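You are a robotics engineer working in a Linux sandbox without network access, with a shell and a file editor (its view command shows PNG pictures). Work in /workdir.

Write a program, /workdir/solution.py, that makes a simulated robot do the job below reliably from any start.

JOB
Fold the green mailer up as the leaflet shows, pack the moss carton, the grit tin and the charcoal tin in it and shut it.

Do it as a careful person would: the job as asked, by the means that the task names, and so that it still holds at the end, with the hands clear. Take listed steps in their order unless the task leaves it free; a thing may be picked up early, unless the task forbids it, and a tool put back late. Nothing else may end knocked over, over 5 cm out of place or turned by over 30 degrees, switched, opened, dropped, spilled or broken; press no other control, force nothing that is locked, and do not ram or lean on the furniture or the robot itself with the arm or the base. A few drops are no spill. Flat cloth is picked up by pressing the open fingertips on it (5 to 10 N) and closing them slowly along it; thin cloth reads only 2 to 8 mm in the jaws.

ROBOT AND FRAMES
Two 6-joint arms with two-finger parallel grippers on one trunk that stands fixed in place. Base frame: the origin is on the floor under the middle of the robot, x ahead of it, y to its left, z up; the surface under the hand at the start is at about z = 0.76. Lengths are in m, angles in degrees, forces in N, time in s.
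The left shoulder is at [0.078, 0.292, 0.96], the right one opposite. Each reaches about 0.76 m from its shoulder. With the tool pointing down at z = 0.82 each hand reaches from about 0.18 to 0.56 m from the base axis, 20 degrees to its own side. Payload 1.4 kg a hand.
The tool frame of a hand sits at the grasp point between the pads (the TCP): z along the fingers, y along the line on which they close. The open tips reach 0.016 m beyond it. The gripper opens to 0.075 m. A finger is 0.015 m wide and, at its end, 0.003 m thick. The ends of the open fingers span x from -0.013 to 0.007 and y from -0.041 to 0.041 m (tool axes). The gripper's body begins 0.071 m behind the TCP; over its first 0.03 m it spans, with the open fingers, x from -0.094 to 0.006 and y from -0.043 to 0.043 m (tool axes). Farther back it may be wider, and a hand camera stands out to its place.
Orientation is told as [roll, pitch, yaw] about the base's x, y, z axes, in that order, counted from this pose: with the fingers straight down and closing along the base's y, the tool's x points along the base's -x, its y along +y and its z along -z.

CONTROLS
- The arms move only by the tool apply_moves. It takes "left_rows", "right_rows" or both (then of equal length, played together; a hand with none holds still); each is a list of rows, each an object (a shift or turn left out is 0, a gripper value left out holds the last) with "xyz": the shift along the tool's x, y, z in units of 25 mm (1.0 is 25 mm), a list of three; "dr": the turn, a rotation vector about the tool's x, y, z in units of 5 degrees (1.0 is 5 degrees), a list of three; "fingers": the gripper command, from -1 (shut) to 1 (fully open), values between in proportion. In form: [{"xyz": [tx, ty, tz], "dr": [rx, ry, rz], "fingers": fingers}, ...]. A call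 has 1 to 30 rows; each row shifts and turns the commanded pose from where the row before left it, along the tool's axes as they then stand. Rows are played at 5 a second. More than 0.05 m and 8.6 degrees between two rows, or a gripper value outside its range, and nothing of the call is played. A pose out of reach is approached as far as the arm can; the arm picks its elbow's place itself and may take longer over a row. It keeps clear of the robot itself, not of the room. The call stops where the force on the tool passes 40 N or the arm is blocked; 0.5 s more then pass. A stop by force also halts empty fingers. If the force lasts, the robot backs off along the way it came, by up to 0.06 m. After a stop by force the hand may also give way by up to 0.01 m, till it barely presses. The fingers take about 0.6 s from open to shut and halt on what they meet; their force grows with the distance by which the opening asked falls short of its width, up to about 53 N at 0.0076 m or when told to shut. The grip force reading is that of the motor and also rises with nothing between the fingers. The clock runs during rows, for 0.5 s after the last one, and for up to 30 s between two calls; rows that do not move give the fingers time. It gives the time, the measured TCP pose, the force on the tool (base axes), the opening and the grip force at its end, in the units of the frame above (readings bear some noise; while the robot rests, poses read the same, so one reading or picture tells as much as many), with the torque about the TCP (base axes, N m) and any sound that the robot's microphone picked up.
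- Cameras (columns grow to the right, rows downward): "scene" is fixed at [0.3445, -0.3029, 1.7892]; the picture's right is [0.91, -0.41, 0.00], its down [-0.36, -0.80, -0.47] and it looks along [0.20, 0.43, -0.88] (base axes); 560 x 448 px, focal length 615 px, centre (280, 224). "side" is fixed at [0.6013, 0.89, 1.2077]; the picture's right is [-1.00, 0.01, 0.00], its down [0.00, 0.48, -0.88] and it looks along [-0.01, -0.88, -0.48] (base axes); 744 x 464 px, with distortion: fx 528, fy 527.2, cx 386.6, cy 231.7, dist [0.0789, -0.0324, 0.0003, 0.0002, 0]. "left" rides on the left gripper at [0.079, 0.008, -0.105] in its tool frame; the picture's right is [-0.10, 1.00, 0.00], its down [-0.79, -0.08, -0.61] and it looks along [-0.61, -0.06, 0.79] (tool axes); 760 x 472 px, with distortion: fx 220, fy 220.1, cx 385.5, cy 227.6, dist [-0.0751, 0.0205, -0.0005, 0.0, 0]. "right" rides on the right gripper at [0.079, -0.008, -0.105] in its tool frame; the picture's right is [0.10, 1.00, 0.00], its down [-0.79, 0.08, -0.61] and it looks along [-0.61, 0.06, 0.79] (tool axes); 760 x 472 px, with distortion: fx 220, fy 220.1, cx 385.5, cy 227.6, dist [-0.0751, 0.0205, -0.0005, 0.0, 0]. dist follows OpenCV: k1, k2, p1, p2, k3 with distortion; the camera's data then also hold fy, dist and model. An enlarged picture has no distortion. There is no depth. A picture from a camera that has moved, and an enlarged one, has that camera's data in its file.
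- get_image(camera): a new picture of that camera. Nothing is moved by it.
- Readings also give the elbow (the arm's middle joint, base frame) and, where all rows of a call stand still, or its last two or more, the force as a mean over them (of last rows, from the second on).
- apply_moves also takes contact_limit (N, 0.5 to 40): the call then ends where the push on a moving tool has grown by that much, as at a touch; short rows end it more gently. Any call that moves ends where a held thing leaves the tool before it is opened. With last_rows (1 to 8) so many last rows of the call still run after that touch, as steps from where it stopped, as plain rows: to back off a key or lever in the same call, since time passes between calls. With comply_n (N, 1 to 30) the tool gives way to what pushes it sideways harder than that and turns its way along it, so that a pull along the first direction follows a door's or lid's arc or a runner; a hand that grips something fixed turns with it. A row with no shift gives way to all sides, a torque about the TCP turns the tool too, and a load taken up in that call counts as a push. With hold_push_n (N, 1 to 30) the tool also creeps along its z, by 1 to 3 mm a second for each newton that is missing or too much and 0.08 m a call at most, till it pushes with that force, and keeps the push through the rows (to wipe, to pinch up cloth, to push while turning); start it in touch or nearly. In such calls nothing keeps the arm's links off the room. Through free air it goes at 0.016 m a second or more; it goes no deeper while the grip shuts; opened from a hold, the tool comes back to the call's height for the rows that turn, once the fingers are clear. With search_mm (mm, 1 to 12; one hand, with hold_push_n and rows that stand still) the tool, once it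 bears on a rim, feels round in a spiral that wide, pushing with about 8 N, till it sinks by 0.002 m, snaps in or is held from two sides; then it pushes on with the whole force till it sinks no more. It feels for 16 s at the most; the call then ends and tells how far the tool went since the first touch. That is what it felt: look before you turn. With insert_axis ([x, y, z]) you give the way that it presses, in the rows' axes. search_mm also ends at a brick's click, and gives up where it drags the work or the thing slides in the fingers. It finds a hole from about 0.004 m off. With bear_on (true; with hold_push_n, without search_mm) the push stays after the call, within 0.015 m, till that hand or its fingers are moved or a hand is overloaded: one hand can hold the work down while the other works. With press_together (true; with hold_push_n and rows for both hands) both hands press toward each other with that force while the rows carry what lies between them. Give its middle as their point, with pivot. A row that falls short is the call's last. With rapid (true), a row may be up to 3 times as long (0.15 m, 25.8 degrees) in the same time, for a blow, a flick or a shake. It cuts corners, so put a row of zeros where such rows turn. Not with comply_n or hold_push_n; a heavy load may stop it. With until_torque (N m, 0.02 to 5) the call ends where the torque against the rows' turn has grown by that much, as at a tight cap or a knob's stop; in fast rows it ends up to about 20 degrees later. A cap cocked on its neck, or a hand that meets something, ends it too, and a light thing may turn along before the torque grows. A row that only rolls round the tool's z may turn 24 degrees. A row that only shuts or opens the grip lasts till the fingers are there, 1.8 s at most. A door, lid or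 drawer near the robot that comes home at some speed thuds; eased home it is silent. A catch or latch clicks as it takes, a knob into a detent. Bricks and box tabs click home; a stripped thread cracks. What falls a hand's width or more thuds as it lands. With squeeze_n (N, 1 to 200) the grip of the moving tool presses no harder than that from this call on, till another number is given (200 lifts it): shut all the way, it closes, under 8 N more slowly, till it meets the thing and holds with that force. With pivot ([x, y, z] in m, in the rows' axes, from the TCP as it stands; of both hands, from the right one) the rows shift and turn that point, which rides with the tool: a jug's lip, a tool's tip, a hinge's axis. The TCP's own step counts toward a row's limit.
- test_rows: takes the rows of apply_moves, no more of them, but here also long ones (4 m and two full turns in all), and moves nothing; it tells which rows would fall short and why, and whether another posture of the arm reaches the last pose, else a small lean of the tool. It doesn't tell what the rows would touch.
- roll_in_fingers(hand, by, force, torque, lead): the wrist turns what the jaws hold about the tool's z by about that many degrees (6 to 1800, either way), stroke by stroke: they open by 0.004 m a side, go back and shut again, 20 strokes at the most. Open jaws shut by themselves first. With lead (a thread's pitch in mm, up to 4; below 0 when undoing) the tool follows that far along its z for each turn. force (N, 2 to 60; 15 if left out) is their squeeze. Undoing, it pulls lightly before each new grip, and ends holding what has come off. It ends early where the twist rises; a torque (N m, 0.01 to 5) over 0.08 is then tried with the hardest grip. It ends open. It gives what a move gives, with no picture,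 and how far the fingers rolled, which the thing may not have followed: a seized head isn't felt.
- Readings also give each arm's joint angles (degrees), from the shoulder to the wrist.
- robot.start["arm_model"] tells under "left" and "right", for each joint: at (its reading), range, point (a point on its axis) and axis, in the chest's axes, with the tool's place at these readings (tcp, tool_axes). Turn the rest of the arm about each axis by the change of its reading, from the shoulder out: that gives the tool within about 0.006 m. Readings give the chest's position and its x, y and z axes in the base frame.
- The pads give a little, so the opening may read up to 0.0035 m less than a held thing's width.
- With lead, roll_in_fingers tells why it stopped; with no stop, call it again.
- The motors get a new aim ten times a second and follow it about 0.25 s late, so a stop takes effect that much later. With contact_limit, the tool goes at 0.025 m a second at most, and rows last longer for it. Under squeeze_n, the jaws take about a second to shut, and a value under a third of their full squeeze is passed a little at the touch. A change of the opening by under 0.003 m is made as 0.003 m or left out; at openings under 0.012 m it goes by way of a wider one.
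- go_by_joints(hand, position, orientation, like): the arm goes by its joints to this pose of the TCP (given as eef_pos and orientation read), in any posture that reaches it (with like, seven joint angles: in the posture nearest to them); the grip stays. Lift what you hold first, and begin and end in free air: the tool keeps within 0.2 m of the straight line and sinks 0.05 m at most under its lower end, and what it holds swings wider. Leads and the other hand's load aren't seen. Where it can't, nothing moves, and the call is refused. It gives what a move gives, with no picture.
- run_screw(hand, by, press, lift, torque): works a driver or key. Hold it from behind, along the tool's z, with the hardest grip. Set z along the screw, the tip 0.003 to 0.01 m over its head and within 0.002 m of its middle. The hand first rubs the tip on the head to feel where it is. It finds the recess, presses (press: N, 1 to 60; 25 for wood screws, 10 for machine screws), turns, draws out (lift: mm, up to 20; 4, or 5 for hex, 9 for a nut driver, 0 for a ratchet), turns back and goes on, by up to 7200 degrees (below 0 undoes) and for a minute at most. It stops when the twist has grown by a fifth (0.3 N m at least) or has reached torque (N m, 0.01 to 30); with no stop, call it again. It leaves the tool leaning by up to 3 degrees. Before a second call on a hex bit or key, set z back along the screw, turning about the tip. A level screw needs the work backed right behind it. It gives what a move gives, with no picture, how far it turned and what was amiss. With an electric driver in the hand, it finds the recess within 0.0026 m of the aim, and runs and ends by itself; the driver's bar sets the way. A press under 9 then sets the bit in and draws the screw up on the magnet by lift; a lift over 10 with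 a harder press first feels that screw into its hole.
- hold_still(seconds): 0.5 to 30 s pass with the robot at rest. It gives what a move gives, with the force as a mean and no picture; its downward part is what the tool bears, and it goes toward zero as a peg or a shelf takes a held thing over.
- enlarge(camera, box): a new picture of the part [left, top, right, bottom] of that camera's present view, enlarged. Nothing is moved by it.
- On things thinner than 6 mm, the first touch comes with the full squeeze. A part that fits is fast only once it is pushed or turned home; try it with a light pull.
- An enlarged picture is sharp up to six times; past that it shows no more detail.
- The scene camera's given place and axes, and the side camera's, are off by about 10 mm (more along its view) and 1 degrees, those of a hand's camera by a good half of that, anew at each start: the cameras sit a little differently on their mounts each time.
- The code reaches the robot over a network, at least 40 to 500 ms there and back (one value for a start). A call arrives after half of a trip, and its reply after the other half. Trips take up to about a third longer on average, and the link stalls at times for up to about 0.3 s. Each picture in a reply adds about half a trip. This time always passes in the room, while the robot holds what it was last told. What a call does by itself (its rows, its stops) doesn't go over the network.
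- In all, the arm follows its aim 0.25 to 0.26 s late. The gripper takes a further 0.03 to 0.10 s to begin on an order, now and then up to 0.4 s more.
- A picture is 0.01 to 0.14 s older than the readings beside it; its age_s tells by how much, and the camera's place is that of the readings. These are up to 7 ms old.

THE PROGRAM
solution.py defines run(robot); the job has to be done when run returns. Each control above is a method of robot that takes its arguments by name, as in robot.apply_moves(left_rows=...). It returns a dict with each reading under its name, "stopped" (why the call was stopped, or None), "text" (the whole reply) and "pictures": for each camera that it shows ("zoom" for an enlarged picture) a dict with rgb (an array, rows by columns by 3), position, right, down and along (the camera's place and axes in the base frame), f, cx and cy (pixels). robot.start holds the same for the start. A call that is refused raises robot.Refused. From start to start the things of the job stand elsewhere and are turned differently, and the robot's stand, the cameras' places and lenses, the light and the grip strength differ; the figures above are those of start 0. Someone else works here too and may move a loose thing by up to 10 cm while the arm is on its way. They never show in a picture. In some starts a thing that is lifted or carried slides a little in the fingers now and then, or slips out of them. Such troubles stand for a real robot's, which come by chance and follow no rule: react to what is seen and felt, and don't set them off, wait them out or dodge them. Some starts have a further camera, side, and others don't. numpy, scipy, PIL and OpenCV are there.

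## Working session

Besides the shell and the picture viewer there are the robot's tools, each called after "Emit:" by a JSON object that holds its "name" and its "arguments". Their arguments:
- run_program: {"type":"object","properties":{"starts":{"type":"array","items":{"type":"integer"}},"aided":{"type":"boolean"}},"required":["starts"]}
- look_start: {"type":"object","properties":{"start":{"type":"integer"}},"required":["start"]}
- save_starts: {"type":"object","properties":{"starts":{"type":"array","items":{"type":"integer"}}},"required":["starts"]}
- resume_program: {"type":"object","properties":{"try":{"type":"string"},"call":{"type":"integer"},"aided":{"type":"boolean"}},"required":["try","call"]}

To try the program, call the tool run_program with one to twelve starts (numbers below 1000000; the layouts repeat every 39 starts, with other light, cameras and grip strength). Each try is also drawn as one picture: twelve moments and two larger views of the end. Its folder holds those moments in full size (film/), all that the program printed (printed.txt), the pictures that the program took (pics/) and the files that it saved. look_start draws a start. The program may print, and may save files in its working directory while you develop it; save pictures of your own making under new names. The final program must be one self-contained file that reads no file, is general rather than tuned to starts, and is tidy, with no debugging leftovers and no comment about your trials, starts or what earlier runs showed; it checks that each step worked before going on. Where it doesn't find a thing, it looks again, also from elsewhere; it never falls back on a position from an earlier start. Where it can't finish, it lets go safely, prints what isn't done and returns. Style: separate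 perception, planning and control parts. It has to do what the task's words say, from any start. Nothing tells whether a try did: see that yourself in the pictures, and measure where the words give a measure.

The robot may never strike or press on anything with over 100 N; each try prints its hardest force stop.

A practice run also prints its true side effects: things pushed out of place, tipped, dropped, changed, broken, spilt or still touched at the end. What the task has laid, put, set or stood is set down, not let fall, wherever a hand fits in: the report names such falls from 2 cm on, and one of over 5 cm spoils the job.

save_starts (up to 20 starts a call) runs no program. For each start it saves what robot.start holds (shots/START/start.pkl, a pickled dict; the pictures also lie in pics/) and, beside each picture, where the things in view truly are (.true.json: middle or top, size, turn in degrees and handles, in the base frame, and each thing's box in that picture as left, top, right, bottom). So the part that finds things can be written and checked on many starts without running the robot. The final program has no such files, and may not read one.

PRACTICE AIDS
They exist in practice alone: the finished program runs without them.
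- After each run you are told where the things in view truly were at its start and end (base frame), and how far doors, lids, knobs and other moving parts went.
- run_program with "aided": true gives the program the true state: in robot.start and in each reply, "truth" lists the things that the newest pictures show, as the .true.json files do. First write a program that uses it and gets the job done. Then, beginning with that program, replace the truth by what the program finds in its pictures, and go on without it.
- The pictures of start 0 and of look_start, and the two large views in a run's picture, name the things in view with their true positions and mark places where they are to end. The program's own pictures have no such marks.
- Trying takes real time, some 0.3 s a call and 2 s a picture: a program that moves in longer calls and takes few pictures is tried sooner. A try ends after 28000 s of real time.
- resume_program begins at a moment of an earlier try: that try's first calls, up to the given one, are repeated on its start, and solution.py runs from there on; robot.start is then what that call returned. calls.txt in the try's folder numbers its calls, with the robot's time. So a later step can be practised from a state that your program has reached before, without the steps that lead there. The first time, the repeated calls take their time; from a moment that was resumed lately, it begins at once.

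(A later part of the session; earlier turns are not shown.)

```bash
cd /workdir; mkdir -p v; cat > t1.py <<'E'
import pickle, json, numpy as np, cv2, glob
ims=[]
for s in range(25):
    d=pickle.load(open(f'shots/{s}/start.pkl','rb'))
    T={}
    for f in glob.glob(f'shots/{s}/pics/*.true.json'):
        for t in json.load(open(f))['things']: T[t['name']]=t
    print(s, list(d['pictures']), 'L',d['left_eef_pos'],'R',d['right_eef_pos'], d['chest position'], 'cam',d['pictures']['scene']['position'])
    for n,t in T.items():
        if 'mailer' in n or n in('moss carton','grit tin','charcoal tin'):
            print('    ',n,t.get('centre',t.get('top')),t.get('size'),t.get('yaw'),t.get('pivot',''),t.get('axis',''))
    im=d['pictures']['scene']['rgb'][:,:,::-1].copy()
    cv2.putText(im,str(s),(5,30),0,1,(0,255,255),2)
    ims.append(im)
print([i.shape for i in ims])
for k in range(0,24,12):
    cv2.imwrite(f'v/scenes{k}.png',np.vstack([np.hstack([cv2.resize(i,(500,400)) for i in ims[k+r*4:k+r*4+4]]) for r in range(3)]))
E
python3 t1.py
```

```text
0 ['scene', 'right', 'left', 'side'] L [0.2795, 0.1844, 1.0068] R [0.3532, -0.4961, 0.9304] [0.0, 0.0001, 0.96] cam [ 0.3445 -0.3029  1.7892]
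     green mailer [0.494, 0.217, 0.721] [0.186, 0.113, 0.003] -90.0  
     moss carton [0.596, -0.098, 0.736] [0.072, 0.046, 0.02] 83.0  
     green mailer inside [0.498, 0.217, 0.723] [0.142, 0.086] -90.0  
     grit tin [0.514, -0.091, 0.735] [0.062, 0.042, 0.019] 91.0  
     charcoal tin [0.678, -0.104, 0.736] [0.051, 0.051, 0.021] 90.0  
     green mailer front wall [0.405, 0.217, 0.721] None None [0.437, 0.217, 0.721] [0.0, 1.0, 0.0]
1 ['scene', 'right', 'left', 'side'] L [0.2706, 0.0275, 0.967] R [0.3003, -0.3398, 0.9697] [-0.0, 0.0001, 0.9599] cam [0.3473 0.2074 1.7072]
     green mailer [0.292, 0.037, 0.721] [0.186, 0.113, 0.003] -120.0  
     moss carton [0.368, -0.283, 0.736] [0.072, 0.046, 0.02] 94.0  
     green mailer inside [0.296, 0.035, 0.723] [0.142, 0.086] -120.0  
     grit tin [0.287, -0.293, 0.735] [0.062, 0.042, 0.019] 102.0  
     charcoal tin [0.45, -0.274, 0.736] [0.051, 0.051, 0.021] 101.0  
     green mailer front wall [0.216, 0.081, 0.721] None None [0.244, 0.065, 0.721] [0.5, 0.87, 0.0]
     green mailer right outer wall [0.229, -0.072, 0.721] None None [0.246, -0.044, 0.721] [-0.87, 0.5, 0.0]
     green mailer back wall [0.37, -0.008, 0.721] None None [0.341, 0.009, 0.721] [-0.5, -0.87, 0.0]
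     green mailer right front ear [0.159, -0.019, 0.721] None None [0.17, 0.004, 0.721] [-0.87, 0.5, 0.0]
     green mailer right back ear [0.311, -0.106, 0.721] None None [0.325, -0.086, 0.721] [-0.87, 0.5, 0.0]
     green mailer right wall top [0.212, -0.103, 0.721] None None [0.213, -0.1, 0.721] [-0.87, 0.5, 0.0]
     green mailer left outer wall [0.355, 0.146, 0.721] None None [0.339, 0.118, 0.721] [0.87, -0.5, 0.0]
     green mailer left front ear [0.274, 0.18, 0.721] None None [0.26, 0.16, 0.721] [0.87, -0.5, 0.0]
     green mailer left back ear [0.426, 0.093, 0.721] None None [0.415, 0.07, 0.721] [0.87, -0.5, 0.0]
     green mailer right inner wall [0.194, -0.134, 0.721] None None [0.21, -0.106, 0.721] [-0.87, 0.5, 0.0]
2 ['scene', 'right', 'left', 'side'] L [0.2755, 0.0136, 0.933] R [0.3053, -0.2489, 1.0181] [-0.0002, -0.0001, 0.96] cam [0.3621 0.0566 1.8019]
     green mailer [0.394, 0.064, 0.721] [0.186, 0.113, 0.003] -114.0  
     moss carton [0.473, -0.288, 0.736] [0.072, 0.046, 0.02] -58.0  
     green mailer inside [0.397, 0.062, 0.723] [0.142, 0.086] -114.0  
     grit tin [0.54, -0.241, 0.735] [0.062, 0.042, 0.019] -50.0  
     charcoal tin [0.406, -0.336, 0.736] [0.051, 0.051, 0.021] -51.0  
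     green mailer right front ear [0.267, -0.006, 0.721] None None [0.275, 0.018, 0.721] [-0.91, 0.41, 0.0]
     green mailer front wall [0.313, 0.1, 0.721] None None [0.342, 0.087, 0.721] [0.41, 0.91, 0.0]
     green mailer right outer wall [0.342, -0.051, 0.721] None None [0.355, -0.021, 0.721] [-0.91, 0.41, 0.0]
     green mailer right wall top [0.328, -0.084, 0.721] None None [0.329, -0.081, 0.721] [-0.91, 0.41, 0.0]
     green mailer right inner wall [0.313, -0.116, 0.721] None None [0.326, -0.087, 0.721] [-0.91, 0.41, 0.0]
     green mailer right back ear [0.427, -0.077, 0.721] None None [0.439, -0.055, 0.721] [-0.91, 0.41, 0.0]
     green mailer left front ear [0.36, 0.204, 0.721] None None [0.348, 0.182, 0.721] [0.91, -0.41, 0.0]
     green mailer back wall [0.475, 0.027, 0.721] None None [0.445, 0.041, 0.721] [-0.41, -0.91, 0.0]
     green mailer left outer wall [0.445, 0.179, 0.721] None None [0.432, 0.149, 0.721] [0.91, -0.41, 0.0]
     green mailer left wall top [0.46, 0.212, 0.721] None None [0.458, 0.208, 0.721] [0.91, -0.41, 0.0]
     green mailer left back ear [0.52, 0.133, 0.721] None None [0.512, 0.109, 0.721] [0.91, -0.41, 0.0]
3 ['scene', 'right', 'left', 'side'] L [0.3202, 0.1, 0.9669] R [0.2858, -0.1715, 1.0021] [-0.0, -0.0001, 0.96] cam [0.3168 0.2618 1.7016]
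     green mailer [0.342, 0.125, 0.721] [0.186, 0.113, 0.003] -109.0  
     moss carton [0.452, -0.217, 0.736] [0.072, 0.046, 0.02] 143.0  
     green mailer inside [0.346, 0.124, 0.723] [0.142, 0.086] -109.0  
     grit tin [0.406, -0.284, 0.735] [0.062, 0.042, 0.019] 151.0  
     charcoal tin [0.498, -0.149, 0.736] [0.051, 0.051, 0.021] 150.0  
     green mailer front wall [0.258, 0.154, 0.721] None None [0.289, 0.144, 0.721] [0.33, 0.94, 0.0]
     green mailer right outer wall [0.3, 0.006, 0.721] None None [0.311, 0.037, 0.721] [-0.94, 0.33, 0.0]
     green mailer back wall [0.426, 0.095, 0.721] None None [0.395, 0.106, 0.721] [-0.33, -0.94, 0.0]
     green mailer right front ear [0.221, 0.045, 0.721] None None [0.227, 0.07, 0.721] [-0.94, 0.33, 0.0]
     green mailer right back ear [0.387, -0.013, 0.721] None None [0.397, 0.01, 0.721] [-0.94, 0.33, 0.0]
     green mailer right wall top [0.288, -0.028, 0.721] None None [0.29, -0.025, 0.721] [-0.94, 0.33, 0.0]
     green mailer left outer wall [0.383, 0.244, 0.721] None None [0.373, 0.213, 0.721] [0.94, -0.33, 0.0]
     green mailer left front ear [0.297, 0.262, 0.721] None None [0.287, 0.239, 0.721] [0.94, -0.33, 0.0]
     green mailer right inner wall [0.277, -0.061, 0.721] None None [0.287, -0.031, 0.721] [-0.94, 0.33, 0.0]
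     green mailer left back ear [0.463, 0.204, 0.721] None None [0.456, 0.18, 0.721] [0.94, -0.33, 0.0]
     green mailer lid [0.508, 0.067, 0.721] None None [0.457, 0.085, 0.721] [-0.33, -0.94, 0.0]
4 ['scene', 'right', 'left', 'side'] L [0.2737, 0.0052, 0.9346] R [0.3578, -0.2461, 0.9328] [-0.0, -0.0003, 0.9598] cam [ 0.4215 -0.3343  1.7228]
     green mailer [0.412, 0.052, 0.721] [0.186, 0.113, 0.003] -61.0  
     moss carton [0.441, -0.302, 0.736] [0.072, 0.046, 0.02] 109.0  
     green mailer inside [0.415, 0.054, 0.723] [0.142, 0.086] -61.0  
     grit tin [0.365, -0.333, 0.735] [0.062, 0.042, 0.019] 117.0  
     charcoal tin [0.517, -0.271, 0.736] [0.051, 0.051, 0.021] 116.0  
     green mailer front wall [0.334, 0.009, 0.721] None None [0.362, 0.024, 0.721] [-0.49, 0.87, 0.0]
     green mailer left front ear [0.279, 0.11, 0.721] None None [0.29, 0.087, 0.721] [0.87, 0.49, 0.0]
     green mailer right front ear [0.391, -0.091, 0.721] None None [0.377, -0.071, 0.721] [-0.87, -0.49, 0.0]
     green mailer left outer wall [0.351, 0.162, 0.721] None None [0.366, 0.133, 0.721] [0.87, 0.49, 0.0]
     green mailer right inner wall [0.508, -0.121, 0.721] None None [0.492, -0.093, 0.721] [-0.87, -0.49, 0.0]
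     green mailer left wall top [0.333, 0.193, 0.721] None None [0.335, 0.19, 0.721] [0.87, 0.49, 0.0]
     green mailer right wall top [0.49, -0.09, 0.721] None None [0.489, -0.087, 0.721] [-0.87, -0.49, 0.0]
     green mailer right outer wall [0.473, -0.058, 0.721] None None [0.457, -0.03, 0.721] [-0.87, -0.49, 0.0]
     green mailer left inner wall [0.316, 0.224, 0.721] None None [0.332, 0.196, 0.721] [0.87, 0.49, 0.0]
     green mailer back wall [0.49, 0.095, 0.721] None None [0.461, 0.079, 0.721] [0.49, -0.87, 0.0]
5 ['scene', 'right', 'left', 'side'] L [0.3407, 0.2042, 0.9861] R [0.3217, -0.0916, 0.9531] [-0.0001, 0.0001, 0.96] cam [0.3232 0.4054 1.7388]
     green mailer [0.353, 0.237, 0.721] [0.186, 0.113, 0.003] -64.0  
     moss carton [0.4, -0.132, 0.736] [0.072, 0.046, 0.02] -63.0  
     green mailer inside [0.356, 0.239, 0.723] [0.142, 0.086] -64.0  
     grit tin [0.471, -0.091, 0.735] [0.062, 0.042, 0.019] -55.0  
     charcoal tin [0.329, -0.173, 0.736] [0.051, 0.051, 0.021] -56.0  
     green mailer front wall [0.273, 0.198, 0.721] None None [0.302, 0.212, 0.721] [-0.44, 0.9, 0.0]
     green mailer right outer wall [0.408, 0.124, 0.721] None None [0.394, 0.153, 0.721] [-0.9, -0.44, 0.0]
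     green mailer right front ear [0.324, 0.095, 0.721] None None [0.312, 0.117, 0.721] [-0.9, -0.44, 0.0]
     green mailer back wall [0.433, 0.276, 0.721] None None [0.403, 0.262, 0.721] [0.44, -0.9, 0.0]
     green mailer right wall top [0.424, 0.092, 0.721] None None [0.422, 0.095, 0.721] [-0.9, -0.44, 0.0]
     green mailer right inner wall [0.439, 0.06, 0.721] None None [0.425, 0.089, 0.721] [-0.9, -0.44, 0.0]
     green mailer right back ear [0.482, 0.172, 0.721] None None [0.473, 0.196, 0.721] [-0.9, -0.44, 0.0]
     green mailer left outer wall [0.297, 0.35, 0.721] None None [0.311, 0.321, 0.721] [0.9, 0.44, 0.0]
     green mailer left front ear [0.223, 0.302, 0.721] None None [0.232, 0.278, 0.721] [0.9, 0.44, 0.0]
     green mailer left back ear [0.381, 0.379, 0.721] None None [0.393, 0.357, 0.721] [0.9, 0.44, 0.0]
6 ['scene', 'right', 'left', 'side'] L [0.2747, 0.1913, 1.0251] R [0.257, -0.089, 1.0018] [-0.0001, -0.0001, 0.96] cam [0.1645 0.3215 1.7431]
     green mailer [0.337, 0.257, 0.721] [0.186, 0.113, 0.003] -63.0  
     moss carton [0.357, -0.161, 0.736] [0.072, 0.046, 0.02] -14.0  
     green mailer inside [0.34, 0.259, 0.723] [0.142, 0.086] -63.0  
     grit tin [0.373, -0.081, 0.735] [0.062, 0.042, 0.019] -6.0  
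     charcoal tin [0.341, -0.241, 0.736] [0.051, 0.051, 0.021] -7.0  
     green mailer front wall [0.258, 0.218, 0.721] None None [0.286, 0.232, 0.721] [-0.45, 0.89, 0.0]
     green mailer right front ear [0.31, 0.115, 0.721] None None [0.297, 0.137, 0.721] [-0.89, -0.45, 0.0]
     green mailer right outer wall [0.393, 0.145, 0.721] None None [0.379, 0.174, 0.721] [-0.89, -0.45, 0.0]
     green mailer left front ear [0.207, 0.321, 0.721] None None [0.216, 0.298, 0.721] [0.89, 0.45, 0.0]
     green mailer right wall top [0.409, 0.113, 0.721] None None [0.408, 0.116, 0.721] [-0.89, -0.45, 0.0]
     green mailer back wall [0.417, 0.297, 0.721] None None [0.387, 0.283, 0.721] [0.45, -0.89, 0.0]
     green mailer left outer wall [0.28, 0.37, 0.721] None None [0.295, 0.341, 0.721] [0.89, 0.45, 0.0]
     green mailer right inner wall [0.425, 0.081, 0.721] None None [0.411, 0.11, 0.721] [-0.89, -0.45, 0.0]
     green mailer right back ear [0.467, 0.194, 0.721] None None [0.457, 0.217, 0.721] [-0.89, -0.45, 0.0]
     green mailer left wall top [0.264, 0.402, 0.721] None None [0.266, 0.399, 0.721] [0.89, 0.45, 0.0]
7 ['scene', 'right', 'left', 'side'] L [0.3259, 0.0674, 0.9339] R [0.277, -0.1877, 1.0153] [-0.0001, 0.0002, 0.96] cam [0.265  0.2687 1.7719]
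     green mailer [0.433, 0.141, 0.721] [0.186, 0.113, 0.003] -29.0  
     moss carton [0.467, -0.271, 0.736] [0.072, 0.046, 0.02] -51.0  
     green mailer inside [0.434, 0.144, 0.723] [0.142, 0.086] -29.0  
     grit tin [0.528, -0.216, 0.735] [0.062, 0.042, 0.019] -43.0  
     charcoal tin [0.406, -0.325, 0.736] [0.051, 0.051, 0.021] -44.0  
     green mailer front wall [0.389, 0.063, 0.721] None None [0.405, 0.091, 0.721] [-0.87, 0.49, 0.0]
     green mailer left front ear [0.289, 0.12, 0.721] None None [0.31, 0.106, 0.721] [0.49, 0.87, 0.0]
     green mailer left outer wall [0.322, 0.202, 0.721] None None [0.351, 0.186, 0.721] [0.49, 0.87, 0.0]
     green mailer left wall top [0.291, 0.219, 0.721] None None [0.294, 0.218, 0.721] [0.49, 0.87, 0.0]
     green mailer right front ear [0.49, 0.008, 0.721] None None [0.467, 0.019, 0.721] [-0.49, -0.87, 0.0]
     green mailer left inner wall [0.26, 0.236, 0.721] None None [0.288, 0.221, 0.721] [0.49, 0.87, 0.0]
     green mailer left back ear [0.375, 0.273, 0.721] None None [0.398, 0.263, 0.721] [0.49, 0.87, 0.0]
     green mailer back wall [0.476, 0.219, 0.721] None None [0.46, 0.19, 0.721] [0.87, -0.49, 0.0]
     green mailer right outer wall [0.543, 0.079, 0.721] None None [0.514, 0.095, 0.721] [-0.49, -0.87, 0.0]
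     green mailer right wall top [0.574, 0.062, 0.721] None None [0.571, 0.064, 0.721] [-0.49, -0.87, 0.0]
     green mailer right back ear [0.576, 0.161, 0.721] None None [0.555, 0.175, 0.721] [-0.49, -0.87, 0.0]
8 ['scene', 'right', 'left', 'side'] L [0.2736, 0.0113, 0.9574] R [0.3121, -0.2447, 0.9734] [-0.0, -0.0001, 0.9602] cam [0.3041 0.2509 1.7192]
     green mailer [0.397, 0.034, 0.721] [0.186, 0.113, 0.003] -111.0  
     moss carton [0.445, -0.324, 0.736] [0.072, 0.046, 0.02] -62.0  
     green mailer inside [0.401, 0.033, 0.723] [0.142, 0.086] -111.0  
     grit tin [0.515, -0.282, 0.735] [0.062, 0.042, 0.019] -54.0  
     charcoal tin [0.374, -0.366, 0.736] [0.051, 0.051, 0.021] -55.0  
     green mailer right front ear [0.274, -0.041, 0.721] None None [0.281, -0.017, 0.721] [-0.93, 0.37, 0.0]
     green mailer front wall [0.315, 0.067, 0.721] None None [0.345, 0.055, 0.721] [0.37, 0.93, 0.0]
     green mailer right outer wall [0.351, -0.083, 0.721] None None [0.363, -0.053, 0.721] [-0.93, 0.37, 0.0]
     green mailer right inner wall [0.325, -0.149, 0.721] None None [0.337, -0.12, 0.721] [-0.93, 0.37, 0.0]
     green mailer right wall top [0.338, -0.116, 0.721] None None [0.339, -0.113, 0.721] [-0.93, 0.37, 0.0]
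     green mailer left front ear [0.358, 0.173, 0.721] None None [0.347, 0.151, 0.721] [0.93, -0.37, 0.0]
     green mailer right back ear [0.437, -0.105, 0.721] None None [0.448, -0.082, 0.721] [-0.93, 0.37, 0.0]
     green mailer back wall [0.48, 0.001, 0.721] None None [0.45, 0.013, 0.721] [-0.37, -0.93, 0.0]
     green mailer left outer wall [0.443, 0.151, 0.721] None None [0.431, 0.121, 0.721] [0.93, -0.37, 0.0]
     green mailer left wall top [0.457, 0.185, 0.721] None None [0.455, 0.181, 0.721] [0.93, -0.37, 0.0]
9 ['scene', 'right', 'left', 'side'] L [0.3238, 0.0673, 0.9332] R [0.2946, -0.1582, 1.0146] [-0.0001, -0.0, 0.9599] cam [0.3631 0.2844 1.6899]
     green mailer [0.448, 0.122, 0.721] [0.186, 0.113, 0.003] -91.0  
     moss carton [0.462, -0.236, 0.736] [0.072, 0.046, 0.02] 67.0  
     green mailer inside [0.452, 0.122, 0.723] [0.142, 0.086] -91.0  
     grit tin [0.385, -0.208, 0.735] [0.062, 0.042, 0.019] 75.0  
     charcoal tin [0.539, -0.264, 0.736] [0.051, 0.051, 0.021] 74.0  
     green mailer right front ear [0.358, 0.009, 0.721] None None [0.356, 0.034, 0.721] [-1.0, 0.02, 0.0]
     green mailer front wall [0.359, 0.124, 0.721] None None [0.392, 0.124, 0.721] [0.02, 1.0, 0.0]
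     green mailer right outer wall [0.445, -0.004, 0.721] None None [0.446, 0.029, 0.721] [-1.0, 0.02, 0.0]
     green mailer right wall top [0.445, -0.039, 0.721] None None [0.445, -0.036, 0.721] [-1.0, 0.02, 0.0]
     green mailer right inner wall [0.444, -0.075, 0.721] None None [0.445, -0.043, 0.721] [-1.0, 0.02, 0.0]
     green mailer left front ear [0.363, 0.239, 0.721] None None [0.36, 0.214, 0.721] [1.0, -0.02, 0.0]
     green mailer right back ear [0.533, 0.005, 0.721] None None [0.536, 0.031, 0.721] [-1.0, 0.02, 0.0]
     green mailer back wall [0.537, 0.12, 0.721] None None [0.505, 0.121, 0.721] [-0.02, -1.0, 0.0]
     green mailer left outer wall [0.451, 0.248, 0.721] None None [0.45, 0.216, 0.721] [1.0, -0.02, 0.0]
     green mailer left wall top [0.452, 0.284, 0.721] None None [0.452, 0.281, 0.721] [1.0, -0.02, 0.0]
10 ['scene', 'right', 'left', 'side'] L [0.3152, 0.109, 0.9331] R [0.2367, -0.4903, 1.0153] [0.0, 0.0001, 0.96] cam [0.3304 0.1729 1.8191]
     green mailer [0.445, 0.153, 0.721] [0.186, 0.113, 0.003] -99.0  
     moss carton [0.504, -0.292, 0.736] [0.072, 0.046, 0.02] -179.0  
< truncated lines 158-233 >
...een mailer inside [0.304, 0.289, 0.723] [0.142, 0.086] -96.0  
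     grit tin [0.393, -0.101, 0.735] [0.062, 0.042, 0.019] -102.0  
     charcoal tin [0.236, -0.054, 0.736] [0.051, 0.051, 0.021] -103.0  
     green mailer front wall [0.212, 0.299, 0.721] None None [0.244, 0.295, 0.721] [0.11, 0.99, 0.0]
     green mailer back wall [0.389, 0.279, 0.721] None None [0.356, 0.283, 0.721] [-0.11, -0.99, 0.0]
     green mailer right outer wall [0.286, 0.164, 0.721] None None [0.29, 0.196, 0.721] [-0.99, 0.11, 0.0]
     green mailer right front ear [0.2, 0.184, 0.721] None None [0.201, 0.209, 0.721] [-0.99, 0.11, 0.0]
     green mailer right back ear [0.375, 0.165, 0.721] None None [0.379, 0.19, 0.721] [-0.99, 0.11, 0.0]
     green mailer right wall top [0.282, 0.128, 0.721] None None [0.283, 0.132, 0.721] [-0.99, 0.11, 0.0]
     green mailer left outer wall [0.314, 0.414, 0.721] None None [0.31, 0.382, 0.721] [0.99, -0.11, 0.0]
     green mailer left front ear [0.225, 0.413, 0.721] None None [0.221, 0.388, 0.721] [0.99, -0.11, 0.0]
     green mailer left back ear [0.4, 0.394, 0.721] None None [0.399, 0.369, 0.721] [0.99, -0.11, 0.0]
16 ['scene', 'right', 'left', 'side'] L [0.289, 0.1662, 1.0171] R [0.284, -0.4302, 1.0059] [0.0, 0.0, 0.96] cam [0.321  0.1859 1.8416]
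     green mailer [0.423, 0.254, 0.721] [0.186, 0.113, 0.003] -56.0  
     moss carton [0.434, -0.121, 0.736] [0.072, 0.046, 0.02] -86.0  
     green mailer inside [0.427, 0.257, 0.723] [0.142, 0.086] -56.0  
     grit tin [0.515, -0.111, 0.735] [0.062, 0.042, 0.019] -78.0  
     charcoal tin [0.352, -0.131, 0.736] [0.051, 0.051, 0.021] -79.0  
     green mailer front wall [0.35, 0.205, 0.721] None None [0.376, 0.223, 0.721] [-0.56, 0.83, 0.0]
     green mailer right front ear [0.415, 0.11, 0.721] None None [0.399, 0.13, 0.721] [-0.83, -0.56, 0.0]
     green mailer left front ear [0.286, 0.301, 0.721] None None [0.299, 0.279, 0.721] [0.83, 0.56, 0.0]
     green mailer right outer wall [0.494, 0.15, 0.721] None None [0.475, 0.177, 0.721] [-0.83, -0.56, 0.0]
     green mailer left outer wall [0.353, 0.359, 0.721] None None [0.371, 0.332, 0.721] [0.83, 0.56, 0.0]
     green mailer right wall top [0.514, 0.12, 0.721] None None [0.512, 0.123, 0.721] [-0.83, -0.56, 0.0]
17 ['scene', 'right', 'left', 'side'] L [0.34, 0.2029, 0.9328] R [0.3052, -0.1384, 0.9954] [0.0001, 0.0, 0.9601] cam [0.336  0.3011 1.7219]
     green mailer [0.419, 0.242, 0.721] [0.186, 0.113, 0.003] -70.0  
     moss carton [0.463, -0.181, 0.736] [0.072, 0.046, 0.02] 172.0  
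     green mailer inside [0.423, 0.243, 0.723] [0.142, 0.086] -70.0  
     grit tin [0.455, -0.263, 0.735] [0.062, 0.042, 0.019] 180.0  
     charcoal tin [0.47, -0.099, 0.736] [0.051, 0.051, 0.021] 179.0  
     green mailer front wall [0.336, 0.212, 0.721] None None [0.366, 0.223, 0.721] [-0.33, 0.94, 0.0]
     green mailer right front ear [0.375, 0.104, 0.721] None None [0.365, 0.127, 0.721] [-0.94, -0.33, 0.0]
     green mailer left front ear [0.298, 0.321, 0.721] None None [0.304, 0.297, 0.721] [0.94, 0.33, 0.0]
     green mailer right outer wall [0.461, 0.123, 0.721] None None [0.45, 0.154, 0.721] [-0.94, -0.33, 0.0]
     green mailer left outer wall [0.377, 0.361, 0.721] None None [0.388, 0.33, 0.721] [0.94, 0.33, 0.0]
     green mailer right wall top [0.473, 0.089, 0.721] None None [0.472, 0.093, 0.721] [-0.94, -0.33, 0.0]
     green mailer back wall [0.503, 0.272, 0.721] None None [0.472, 0.261, 0.721] [0.33, -0.94, 0.0]
     green mailer left wall top [0.365, 0.394, 0.721] None None [0.366, 0.391, 0.721] [0.94, 0.33, 0.0]
     green mailer right back ear [0.54, 0.163, 0.721] None None [0.534, 0.187, 0.721] [-0.94, -0.33, 0.0]
     green mailer right inner wall [0.485, 0.056, 0.721] None None [0.474, 0.086, 0.721] [-0.94, -0.33, 0.0]
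     green mailer left back ear [0.463, 0.38, 0.721] None None [0.474, 0.357, 0.721] [0.94, 0.33, 0.0]
18 ['scene', 'right', 'left', 'side'] L [0.2733, -0.0049, 0.9343] R [0.3367, -0.2851, 0.9654] [0.0001, 0.0001, 0.96] cam [ 0.5513 -0.0803  1.7254]
     green mailer [0.334, 0.058, 0.721] [0.186, 0.113, 0.003] -96.0  
     moss carton [0.443, -0.323, 0.736] [0.072, 0.046, 0.02] -179.0  
     green mailer inside [0.338, 0.057, 0.723] [0.142, 0.086] -96.0  
     grit tin [0.449, -0.404, 0.735] [0.062, 0.042, 0.019] -171.0  
     charcoal tin [0.438, -0.241, 0.736] [0.051, 0.051, 0.021] -172.0  
     green mailer right front ear [0.235, -0.047, 0.721] None None [0.235, -0.022, 0.721] [-0.99, 0.11, 0.0]
     green mailer right outer wall [0.321, -0.068, 0.721] None None [0.324, -0.035, 0.721] [-0.99, 0.11, 0.0]
     green mailer front wall [0.246, 0.067, 0.721] None None [0.278, 0.064, 0.721] [0.11, 0.99, 0.0]
     green mailer right wall top [0.317, -0.103, 0.721] None None [0.317, -0.1, 0.721] [-0.99, 0.11, 0.0]
     green mailer right inner wall [0.313, -0.138, 0.721] None None [0.316, -0.106, 0.721] [-0.99, 0.11, 0.0]
     green mailer right back ear [0.409, -0.066, 0.721] None None [0.414, -0.041, 0.721] [-0.99, 0.11, 0.0]
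     green mailer back wall [0.423, 0.048, 0.721] None None [0.39, 0.052, 0.721] [-0.11, -0.99, 0.0]
     green mailer left front ear [0.259, 0.181, 0.721] None None [0.255, 0.157, 0.721] [0.99, -0.11, 0.0]
     green mailer left outer wall [0.348, 0.183, 0.721] None None [0.344, 0.15, 0.721] [0.99, -0.11, 0.0]
     green mailer right lid wing [0.498, -0.067, 0.721] None None [0.499, -0.043, 0.721] [-0.99, 0.11, 0.0]
19 ['scene', 'right', 'left', 'side'] L [0.2726, 0.0228, 0.9331] R [0.3499, -0.2874, 0.9647] [-0.0, -0.0002, 0.9599] cam [0.3305 0.2603 1.7191]
     green mailer [0.347, 0.003, 0.721] [0.186, 0.113, 0.003] -59.0  
     moss carton [0.398, -0.287, 0.736] [0.072, 0.046, 0.02] -82.0  
     green mailer inside [0.35, 0.005, 0.723] [0.142, 0.086] -59.0  
     grit tin [0.479, -0.272, 0.735] [0.062, 0.042, 0.019] -74.0  
     charcoal tin [0.318, -0.303, 0.736] [0.051, 0.051, 0.021] -75.0  
     green mailer front wall [0.27, -0.042, 0.721] None None [0.298, -0.025, 0.721] [-0.51, 0.86, 0.0]
     green mailer left front ear [0.213, 0.058, 0.721] None None [0.224, 0.035, 0.721] [0.86, 0.51, 0.0]
     green mailer left outer wall [0.283, 0.112, 0.721] None None [0.299, 0.084, 0.721] [0.86, 0.51, 0.0]
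     green mailer left wall top [0.265, 0.143, 0.721] None None [0.266, 0.14, 0.721] [0.86, 0.51, 0.0]
     green mailer left inner wall [0.247, 0.173, 0.721] None None [0.263, 0.145, 0.721] [0.86, 0.51, 0.0]
     green mailer back wall [0.424, 0.049, 0.721] None None [0.395, 0.032, 0.721] [0.51, -0.86, 0.0]
     green mailer left back ear [0.364, 0.147, 0.721] None None [0.378, 0.126, 0.721] [0.86, 0.51, 0.0]
     green mailer right front ear [0.33, -0.14, 0.721] None None [0.315, -0.12, 0.721] [-0.86, -0.51, 0.0]
     green mailer right outer wall [0.411, -0.105, 0.721] None None [0.394, -0.077, 0.721] [-0.86, -0.51, 0.0]
     green mailer right inner wall [0.447, -0.167, 0.721] None None [0.431, -0.139, 0.721] [-0.86, -0.51, 0.0]
20 ['scene', 'right', 'left', 'side'] L [0.2668, 0.0519, 0.9547] R [0.3204, -0.2307, 1.0064] [0.0002, 0.0001, 0.96] cam [0.1744 0.2118 1.7391]
     green mailer [0.402, 0.104, 0.721] [0.186, 0.113, 0.003] -87.0  
     moss carton [0.341, -0.272, 0.736] [0.072, 0.046, 0.02] 6.0  
     green mailer inside [0.406, 0.104, 0.723] [0.142, 0.086] -87.0  
     grit tin [0.328, -0.191, 0.735] [0.062, 0.042, 0.019] 14.0  
     charcoal tin [0.353, -0.353, 0.736] [0.051, 0.051, 0.021] 13.0  
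     green mailer front wall [0.314, 0.099, 0.721] None None [0.346, 0.101, 0.721] [-0.05, 1.0, 0.0]
     green mailer right front ear [0.321, -0.016, 0.721] None None [0.317, 0.009, 0.721] [-1.0, -0.05, 0.0]
     green mailer right outer wall [0.409, -0.022, 0.721] None None [0.407, 0.011, 0.721] [-1.0, -0.05, 0.0]
     green mailer left front ear [0.308, 0.214, 0.721] None None [0.308, 0.189, 0.721] [1.0, 0.05, 0.0]
     green mailer right wall top [0.411, -0.058, 0.721] None None [0.411, -0.054, 0.721] [-1.0, -0.05, 0.0]
     green mailer right inner wall [0.413, -0.093, 0.721] None None [0.411, -0.061, 0.721] [-1.0, -0.05, 0.0]
     green mailer left outer wall [0.395, 0.23, 0.721] None None [0.397, 0.197, 0.721] [1.0, 0.05, 0.0]
     green mailer back wall [0.491, 0.109, 0.721] None None [0.459, 0.107, 0.721] [0.05, -1.0, 0.0]
     green mailer right back ear [0.496, -0.006, 0.721] None None [0.497, 0.019, 0.721] [-1.0, -0.05, 0.0]
     green mailer left wall top [0.393, 0.266, 0.721] None None [0.394, 0.262, 0.721] [1.0, 0.05, 0.0]
21 ['scene', 'right', 'left', 'side'] L [0.3687, 0.1422, 0.9321] R [0.2856, -0.1727, 1.0168] [-0.0, 0.0, 0.9601] cam [0.2565 0.3312 1.7278]
     green mailer [0.362, 0.154, 0.721] [0.186, 0.113, 0.003] -75.0  
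     moss carton [0.316, -0.241, 0.736] [0.072, 0.046, 0.02] 94.0  
     green mailer inside [0.366, 0.155, 0.723] [0.142, 0.086] -75.0  
     grit tin [0.234, -0.25, 0.735] [0.062, 0.042, 0.019] 102.0  
     charcoal tin [0.397, -0.231, 0.736] [0.051, 0.051, 0.021] 101.0  
     green mailer back wall [0.448, 0.177, 0.721] None None [0.417, 0.169, 0.721] [0.26, -0.96, 0.0]
     green mailer front wall [0.277, 0.13, 0.721] None None [0.308, 0.139, 0.721] [-0.26, 0.96, 0.0]
     green mailer right outer wall [0.395, 0.032, 0.721] None None [0.387, 0.064, 0.721] [-0.96, -0.26, 0.0]
     green mailer right back ear [0.477, 0.066, 0.721] None None [0.472, 0.091, 0.721] [-0.96, -0.26, 0.0]
     green mailer left outer wall [0.329, 0.275, 0.721] None None [0.337, 0.244, 0.721] [0.96, 0.26, 0.0]
     green mailer right front ear [0.308, 0.02, 0.721] None None [0.299, 0.043, 0.721] [-0.96, -0.26, 0.0]
     green mailer right wall top [0.405, -0.002, 0.721] None None [0.404, 0.001, 0.721] [-0.96, -0.26, 0.0]
     green mailer left back ear [0.416, 0.288, 0.721] None None [0.425, 0.264, 0.721] [0.96, 0.26, 0.0]
     green mailer left front ear [0.247, 0.242, 0.721] None None [0.252, 0.217, 0.721] [0.96, 0.26, 0.0]
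     green mailer lid [0.532, 0.2, 0.721] None None [0.479, 0.186, 0.721] [0.26, -0.96, 0.0]
     green mailer left wall top [0.319, 0.31, 0.721] None None [0.32, 0.306, 0.721] [0.96, 0.26, 0.0]
22 ['scene', 'right', 'left', 'side'] L [0.2739, 0.0027, 0.9671] R [0.3247, -0.3058, 0.9794] [0.0, 0.0, 0.9599] cam [0.2606 0.1721 1.7147]
     green mailer [0.377, 0.072, 0.721] [0.186, 0.113, 0.003] -94.0  
     moss carton [0.384, -0.323, 0.736] [0.072, 0.046, 0.02] 15.0  
     green mailer inside [0.381, 0.072, 0.723] [0.142, 0.086] -94.0  
     grit tin [0.359, -0.245, 0.735] [0.062, 0.042, 0.019] 23.0  
     charcoal tin [0.409, -0.401, 0.736] [0.051, 0.051, 0.021] 22.0  
     green mailer right front ear [0.281, -0.036, 0.721] None None [0.281, -0.011, 0.721] [-1.0, 0.07, 0.0]
     green mailer front wall [0.288, 0.079, 0.721] None None [0.321, 0.076, 0.721] [0.07, 1.0, 0.0]
     green mailer right outer wall [0.368, -0.054, 0.721] None None [0.37, -0.021, 0.721] [-1.0, 0.07, 0.0]
     green mailer right wall top [0.365, -0.089, 0.721] None None [0.365, -0.086, 0.721] [-1.0, 0.07, 0.0]
     green mailer right inner wall [0.362, -0.124, 0.721] None None [0.365, -0.093, 0.721] [-1.0, 0.07, 0.0]
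     green mailer right back ear [0.456, -0.049, 0.721] None None [0.46, -0.024, 0.721] [-1.0, 0.07, 0.0]
     green mailer left front ear [0.298, 0.193, 0.721] None None [0.294, 0.168, 0.721] [1.0, -0.07, 0.0]
     green mailer back wall [0.466, 0.065, 0.721] None None [0.433, 0.068, 0.721] [-0.07, -1.0, 0.0]
     green mailer left outer wall [0.386, 0.198, 0.721] None None [0.384, 0.165, 0.721] [1.0, -0.07, 0.0]
     green mailer left wall top [0.389, 0.234, 0.721] None None [0.389, 0.23, 0.721] [1.0, -0.07, 0.0]
23 ['scene', 'right', 'left', 'side'] L [0.3304, 0.2174, 0.9953] R [0.3644, -0.1501, 0.9325] [-0.0002, 0.0, 0.9601] cam [0.4042 0.3119 1.7419]
     green mailer [0.455, 0.198, 0.721] [0.186, 0.113, 0.003] -60.0  
     moss carton [0.434, -0.103, 0.736] [0.072, 0.046, 0.02] -112.0  
     green mailer inside [0.459, 0.2, 0.723] [0.142, 0.086] -60.0  
     grit tin [0.511, -0.13, 0.735] [0.062, 0.042, 0.019] -104.0  
     charcoal tin [0.357, -0.076, 0.736] [0.051, 0.051, 0.021] -105.0  
     green mailer left front ear [0.322, 0.254, 0.721] None None [0.332, 0.231, 0.721] [0.87, 0.5, 0.0]
     green mailer front wall [0.378, 0.154, 0.721] None None [0.406, 0.17, 0.721] [-0.5, 0.87, 0.0]
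     green mailer left outer wall [0.392, 0.307, 0.721] None None [0.408, 0.279, 0.721] [0.87, 0.5, 0.0]
     green mailer right front ear [0.437, 0.055, 0.721] None None [0.423, 0.075, 0.721] [-0.87, -0.5, 0.0]
     green mailer left wall top [0.374, 0.338, 0.721] None None [0.376, 0.335, 0.721] [0.87, 0.5, 0.0]
     green mailer left inner wall [0.356, 0.369, 0.721] None None [0.372, 0.341, 0.721] [0.87, 0.5, 0.0]
     green mailer left back ear [0.473, 0.342, 0.721] None None [0.488, 0.321, 0.721] [0.87, 0.5, 0.0]
     green mailer right inner wall [0.554, 0.028, 0.721] None None [0.538, 0.055, 0.721] [-0.87, -0.5, 0.0]
     green mailer back wall [0.532, 0.243, 0.721] None None [0.504, 0.227, 0.721] [0.5, -0.87, 0.0]
     green mailer right wall top [0.536, 0.058, 0.721] None None [0.535, 0.061, 0.721] [-0.87, -0.5, 0.0]
24 ['scene', 'right', 'left', 'side'] L [0.3525, 0.1805, 0.9582] R [0.2617, -0.4643, 0.9606] [0.0, 0.0, 0.9601] cam [0.3247 0.168  1.8063]
     green mailer [0.472, 0.187, 0.721] [0.186, 0.113, 0.003] -99.0  
     moss carton [0.484, -0.191, 0.736] [0.072, 0.046, 0.02] -23.0  
     green mailer inside [0.476, 0.187, 0.723] [0.142, 0.086] -99.0  
     grit tin [0.511, -0.114, 0.735] [0.062, 0.042, 0.019] -15.0  
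     charcoal tin [0.456, -0.268, 0.736] [0.051, 0.051, 0.021] -16.0  
     green mailer front wall [0.385, 0.201, 0.721] None None [0.417, 0.196, 0.721] [0.15, 0.99, 0.0]
     green mailer right front ear [0.368, 0.087, 0.721] None None [0.37, 0.112, 0.721] [-0.99, 0.15, 0.0]
     green mailer left front ear [0.404, 0.315, 0.721] None None [0.398, 0.29, 0.721] [0.99, -0.15, 0.0]
     green mailer right outer wall [0.453, 0.063, 0.721] None None [0.458, 0.095, 0.721] [-0.99, 0.15, 0.0]
     green mailer right wall top [0.447, 0.027, 0.721] None None [0.448, 0.031, 0.721] [-0.99, 0.15, 0.0]
     green mailer left outer wall [0.492, 0.312, 0.721] None None [0.487, 0.28, 0.721] [0.99, -0.15, 0.0]
     green mailer back wall [0.56, 0.174, 0.721] None None [0.528, 0.179, 0.721] [-0.15, -0.99, 0.0]
     green mailer right inner wall [0.442, -0.007, 0.721] None None [0.447, 0.024, 0.721] [-0.99, 0.15, 0.0]
[(448, 560, 3), (448, 560, 3), (448, 560, 3), (448, 560, 3), (448, 560, 3), (448, 560, 3), (448, 560, 3), (448, 560, 3), (448, 560, 3), (448, 560, 3), (448, 560, 3), (448, 560, 3), (448, 560, 3), (448, 560, 3), (448, 560, 3), (448, 560, 3), (448, 560, 3), (448, 560, 3), (448, 560, 3), (448, 560, 3), (448, 560, 3), (448, 560, 3), (448, 560, 3), (448, 560, 3), (448, 560, 3)]
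```

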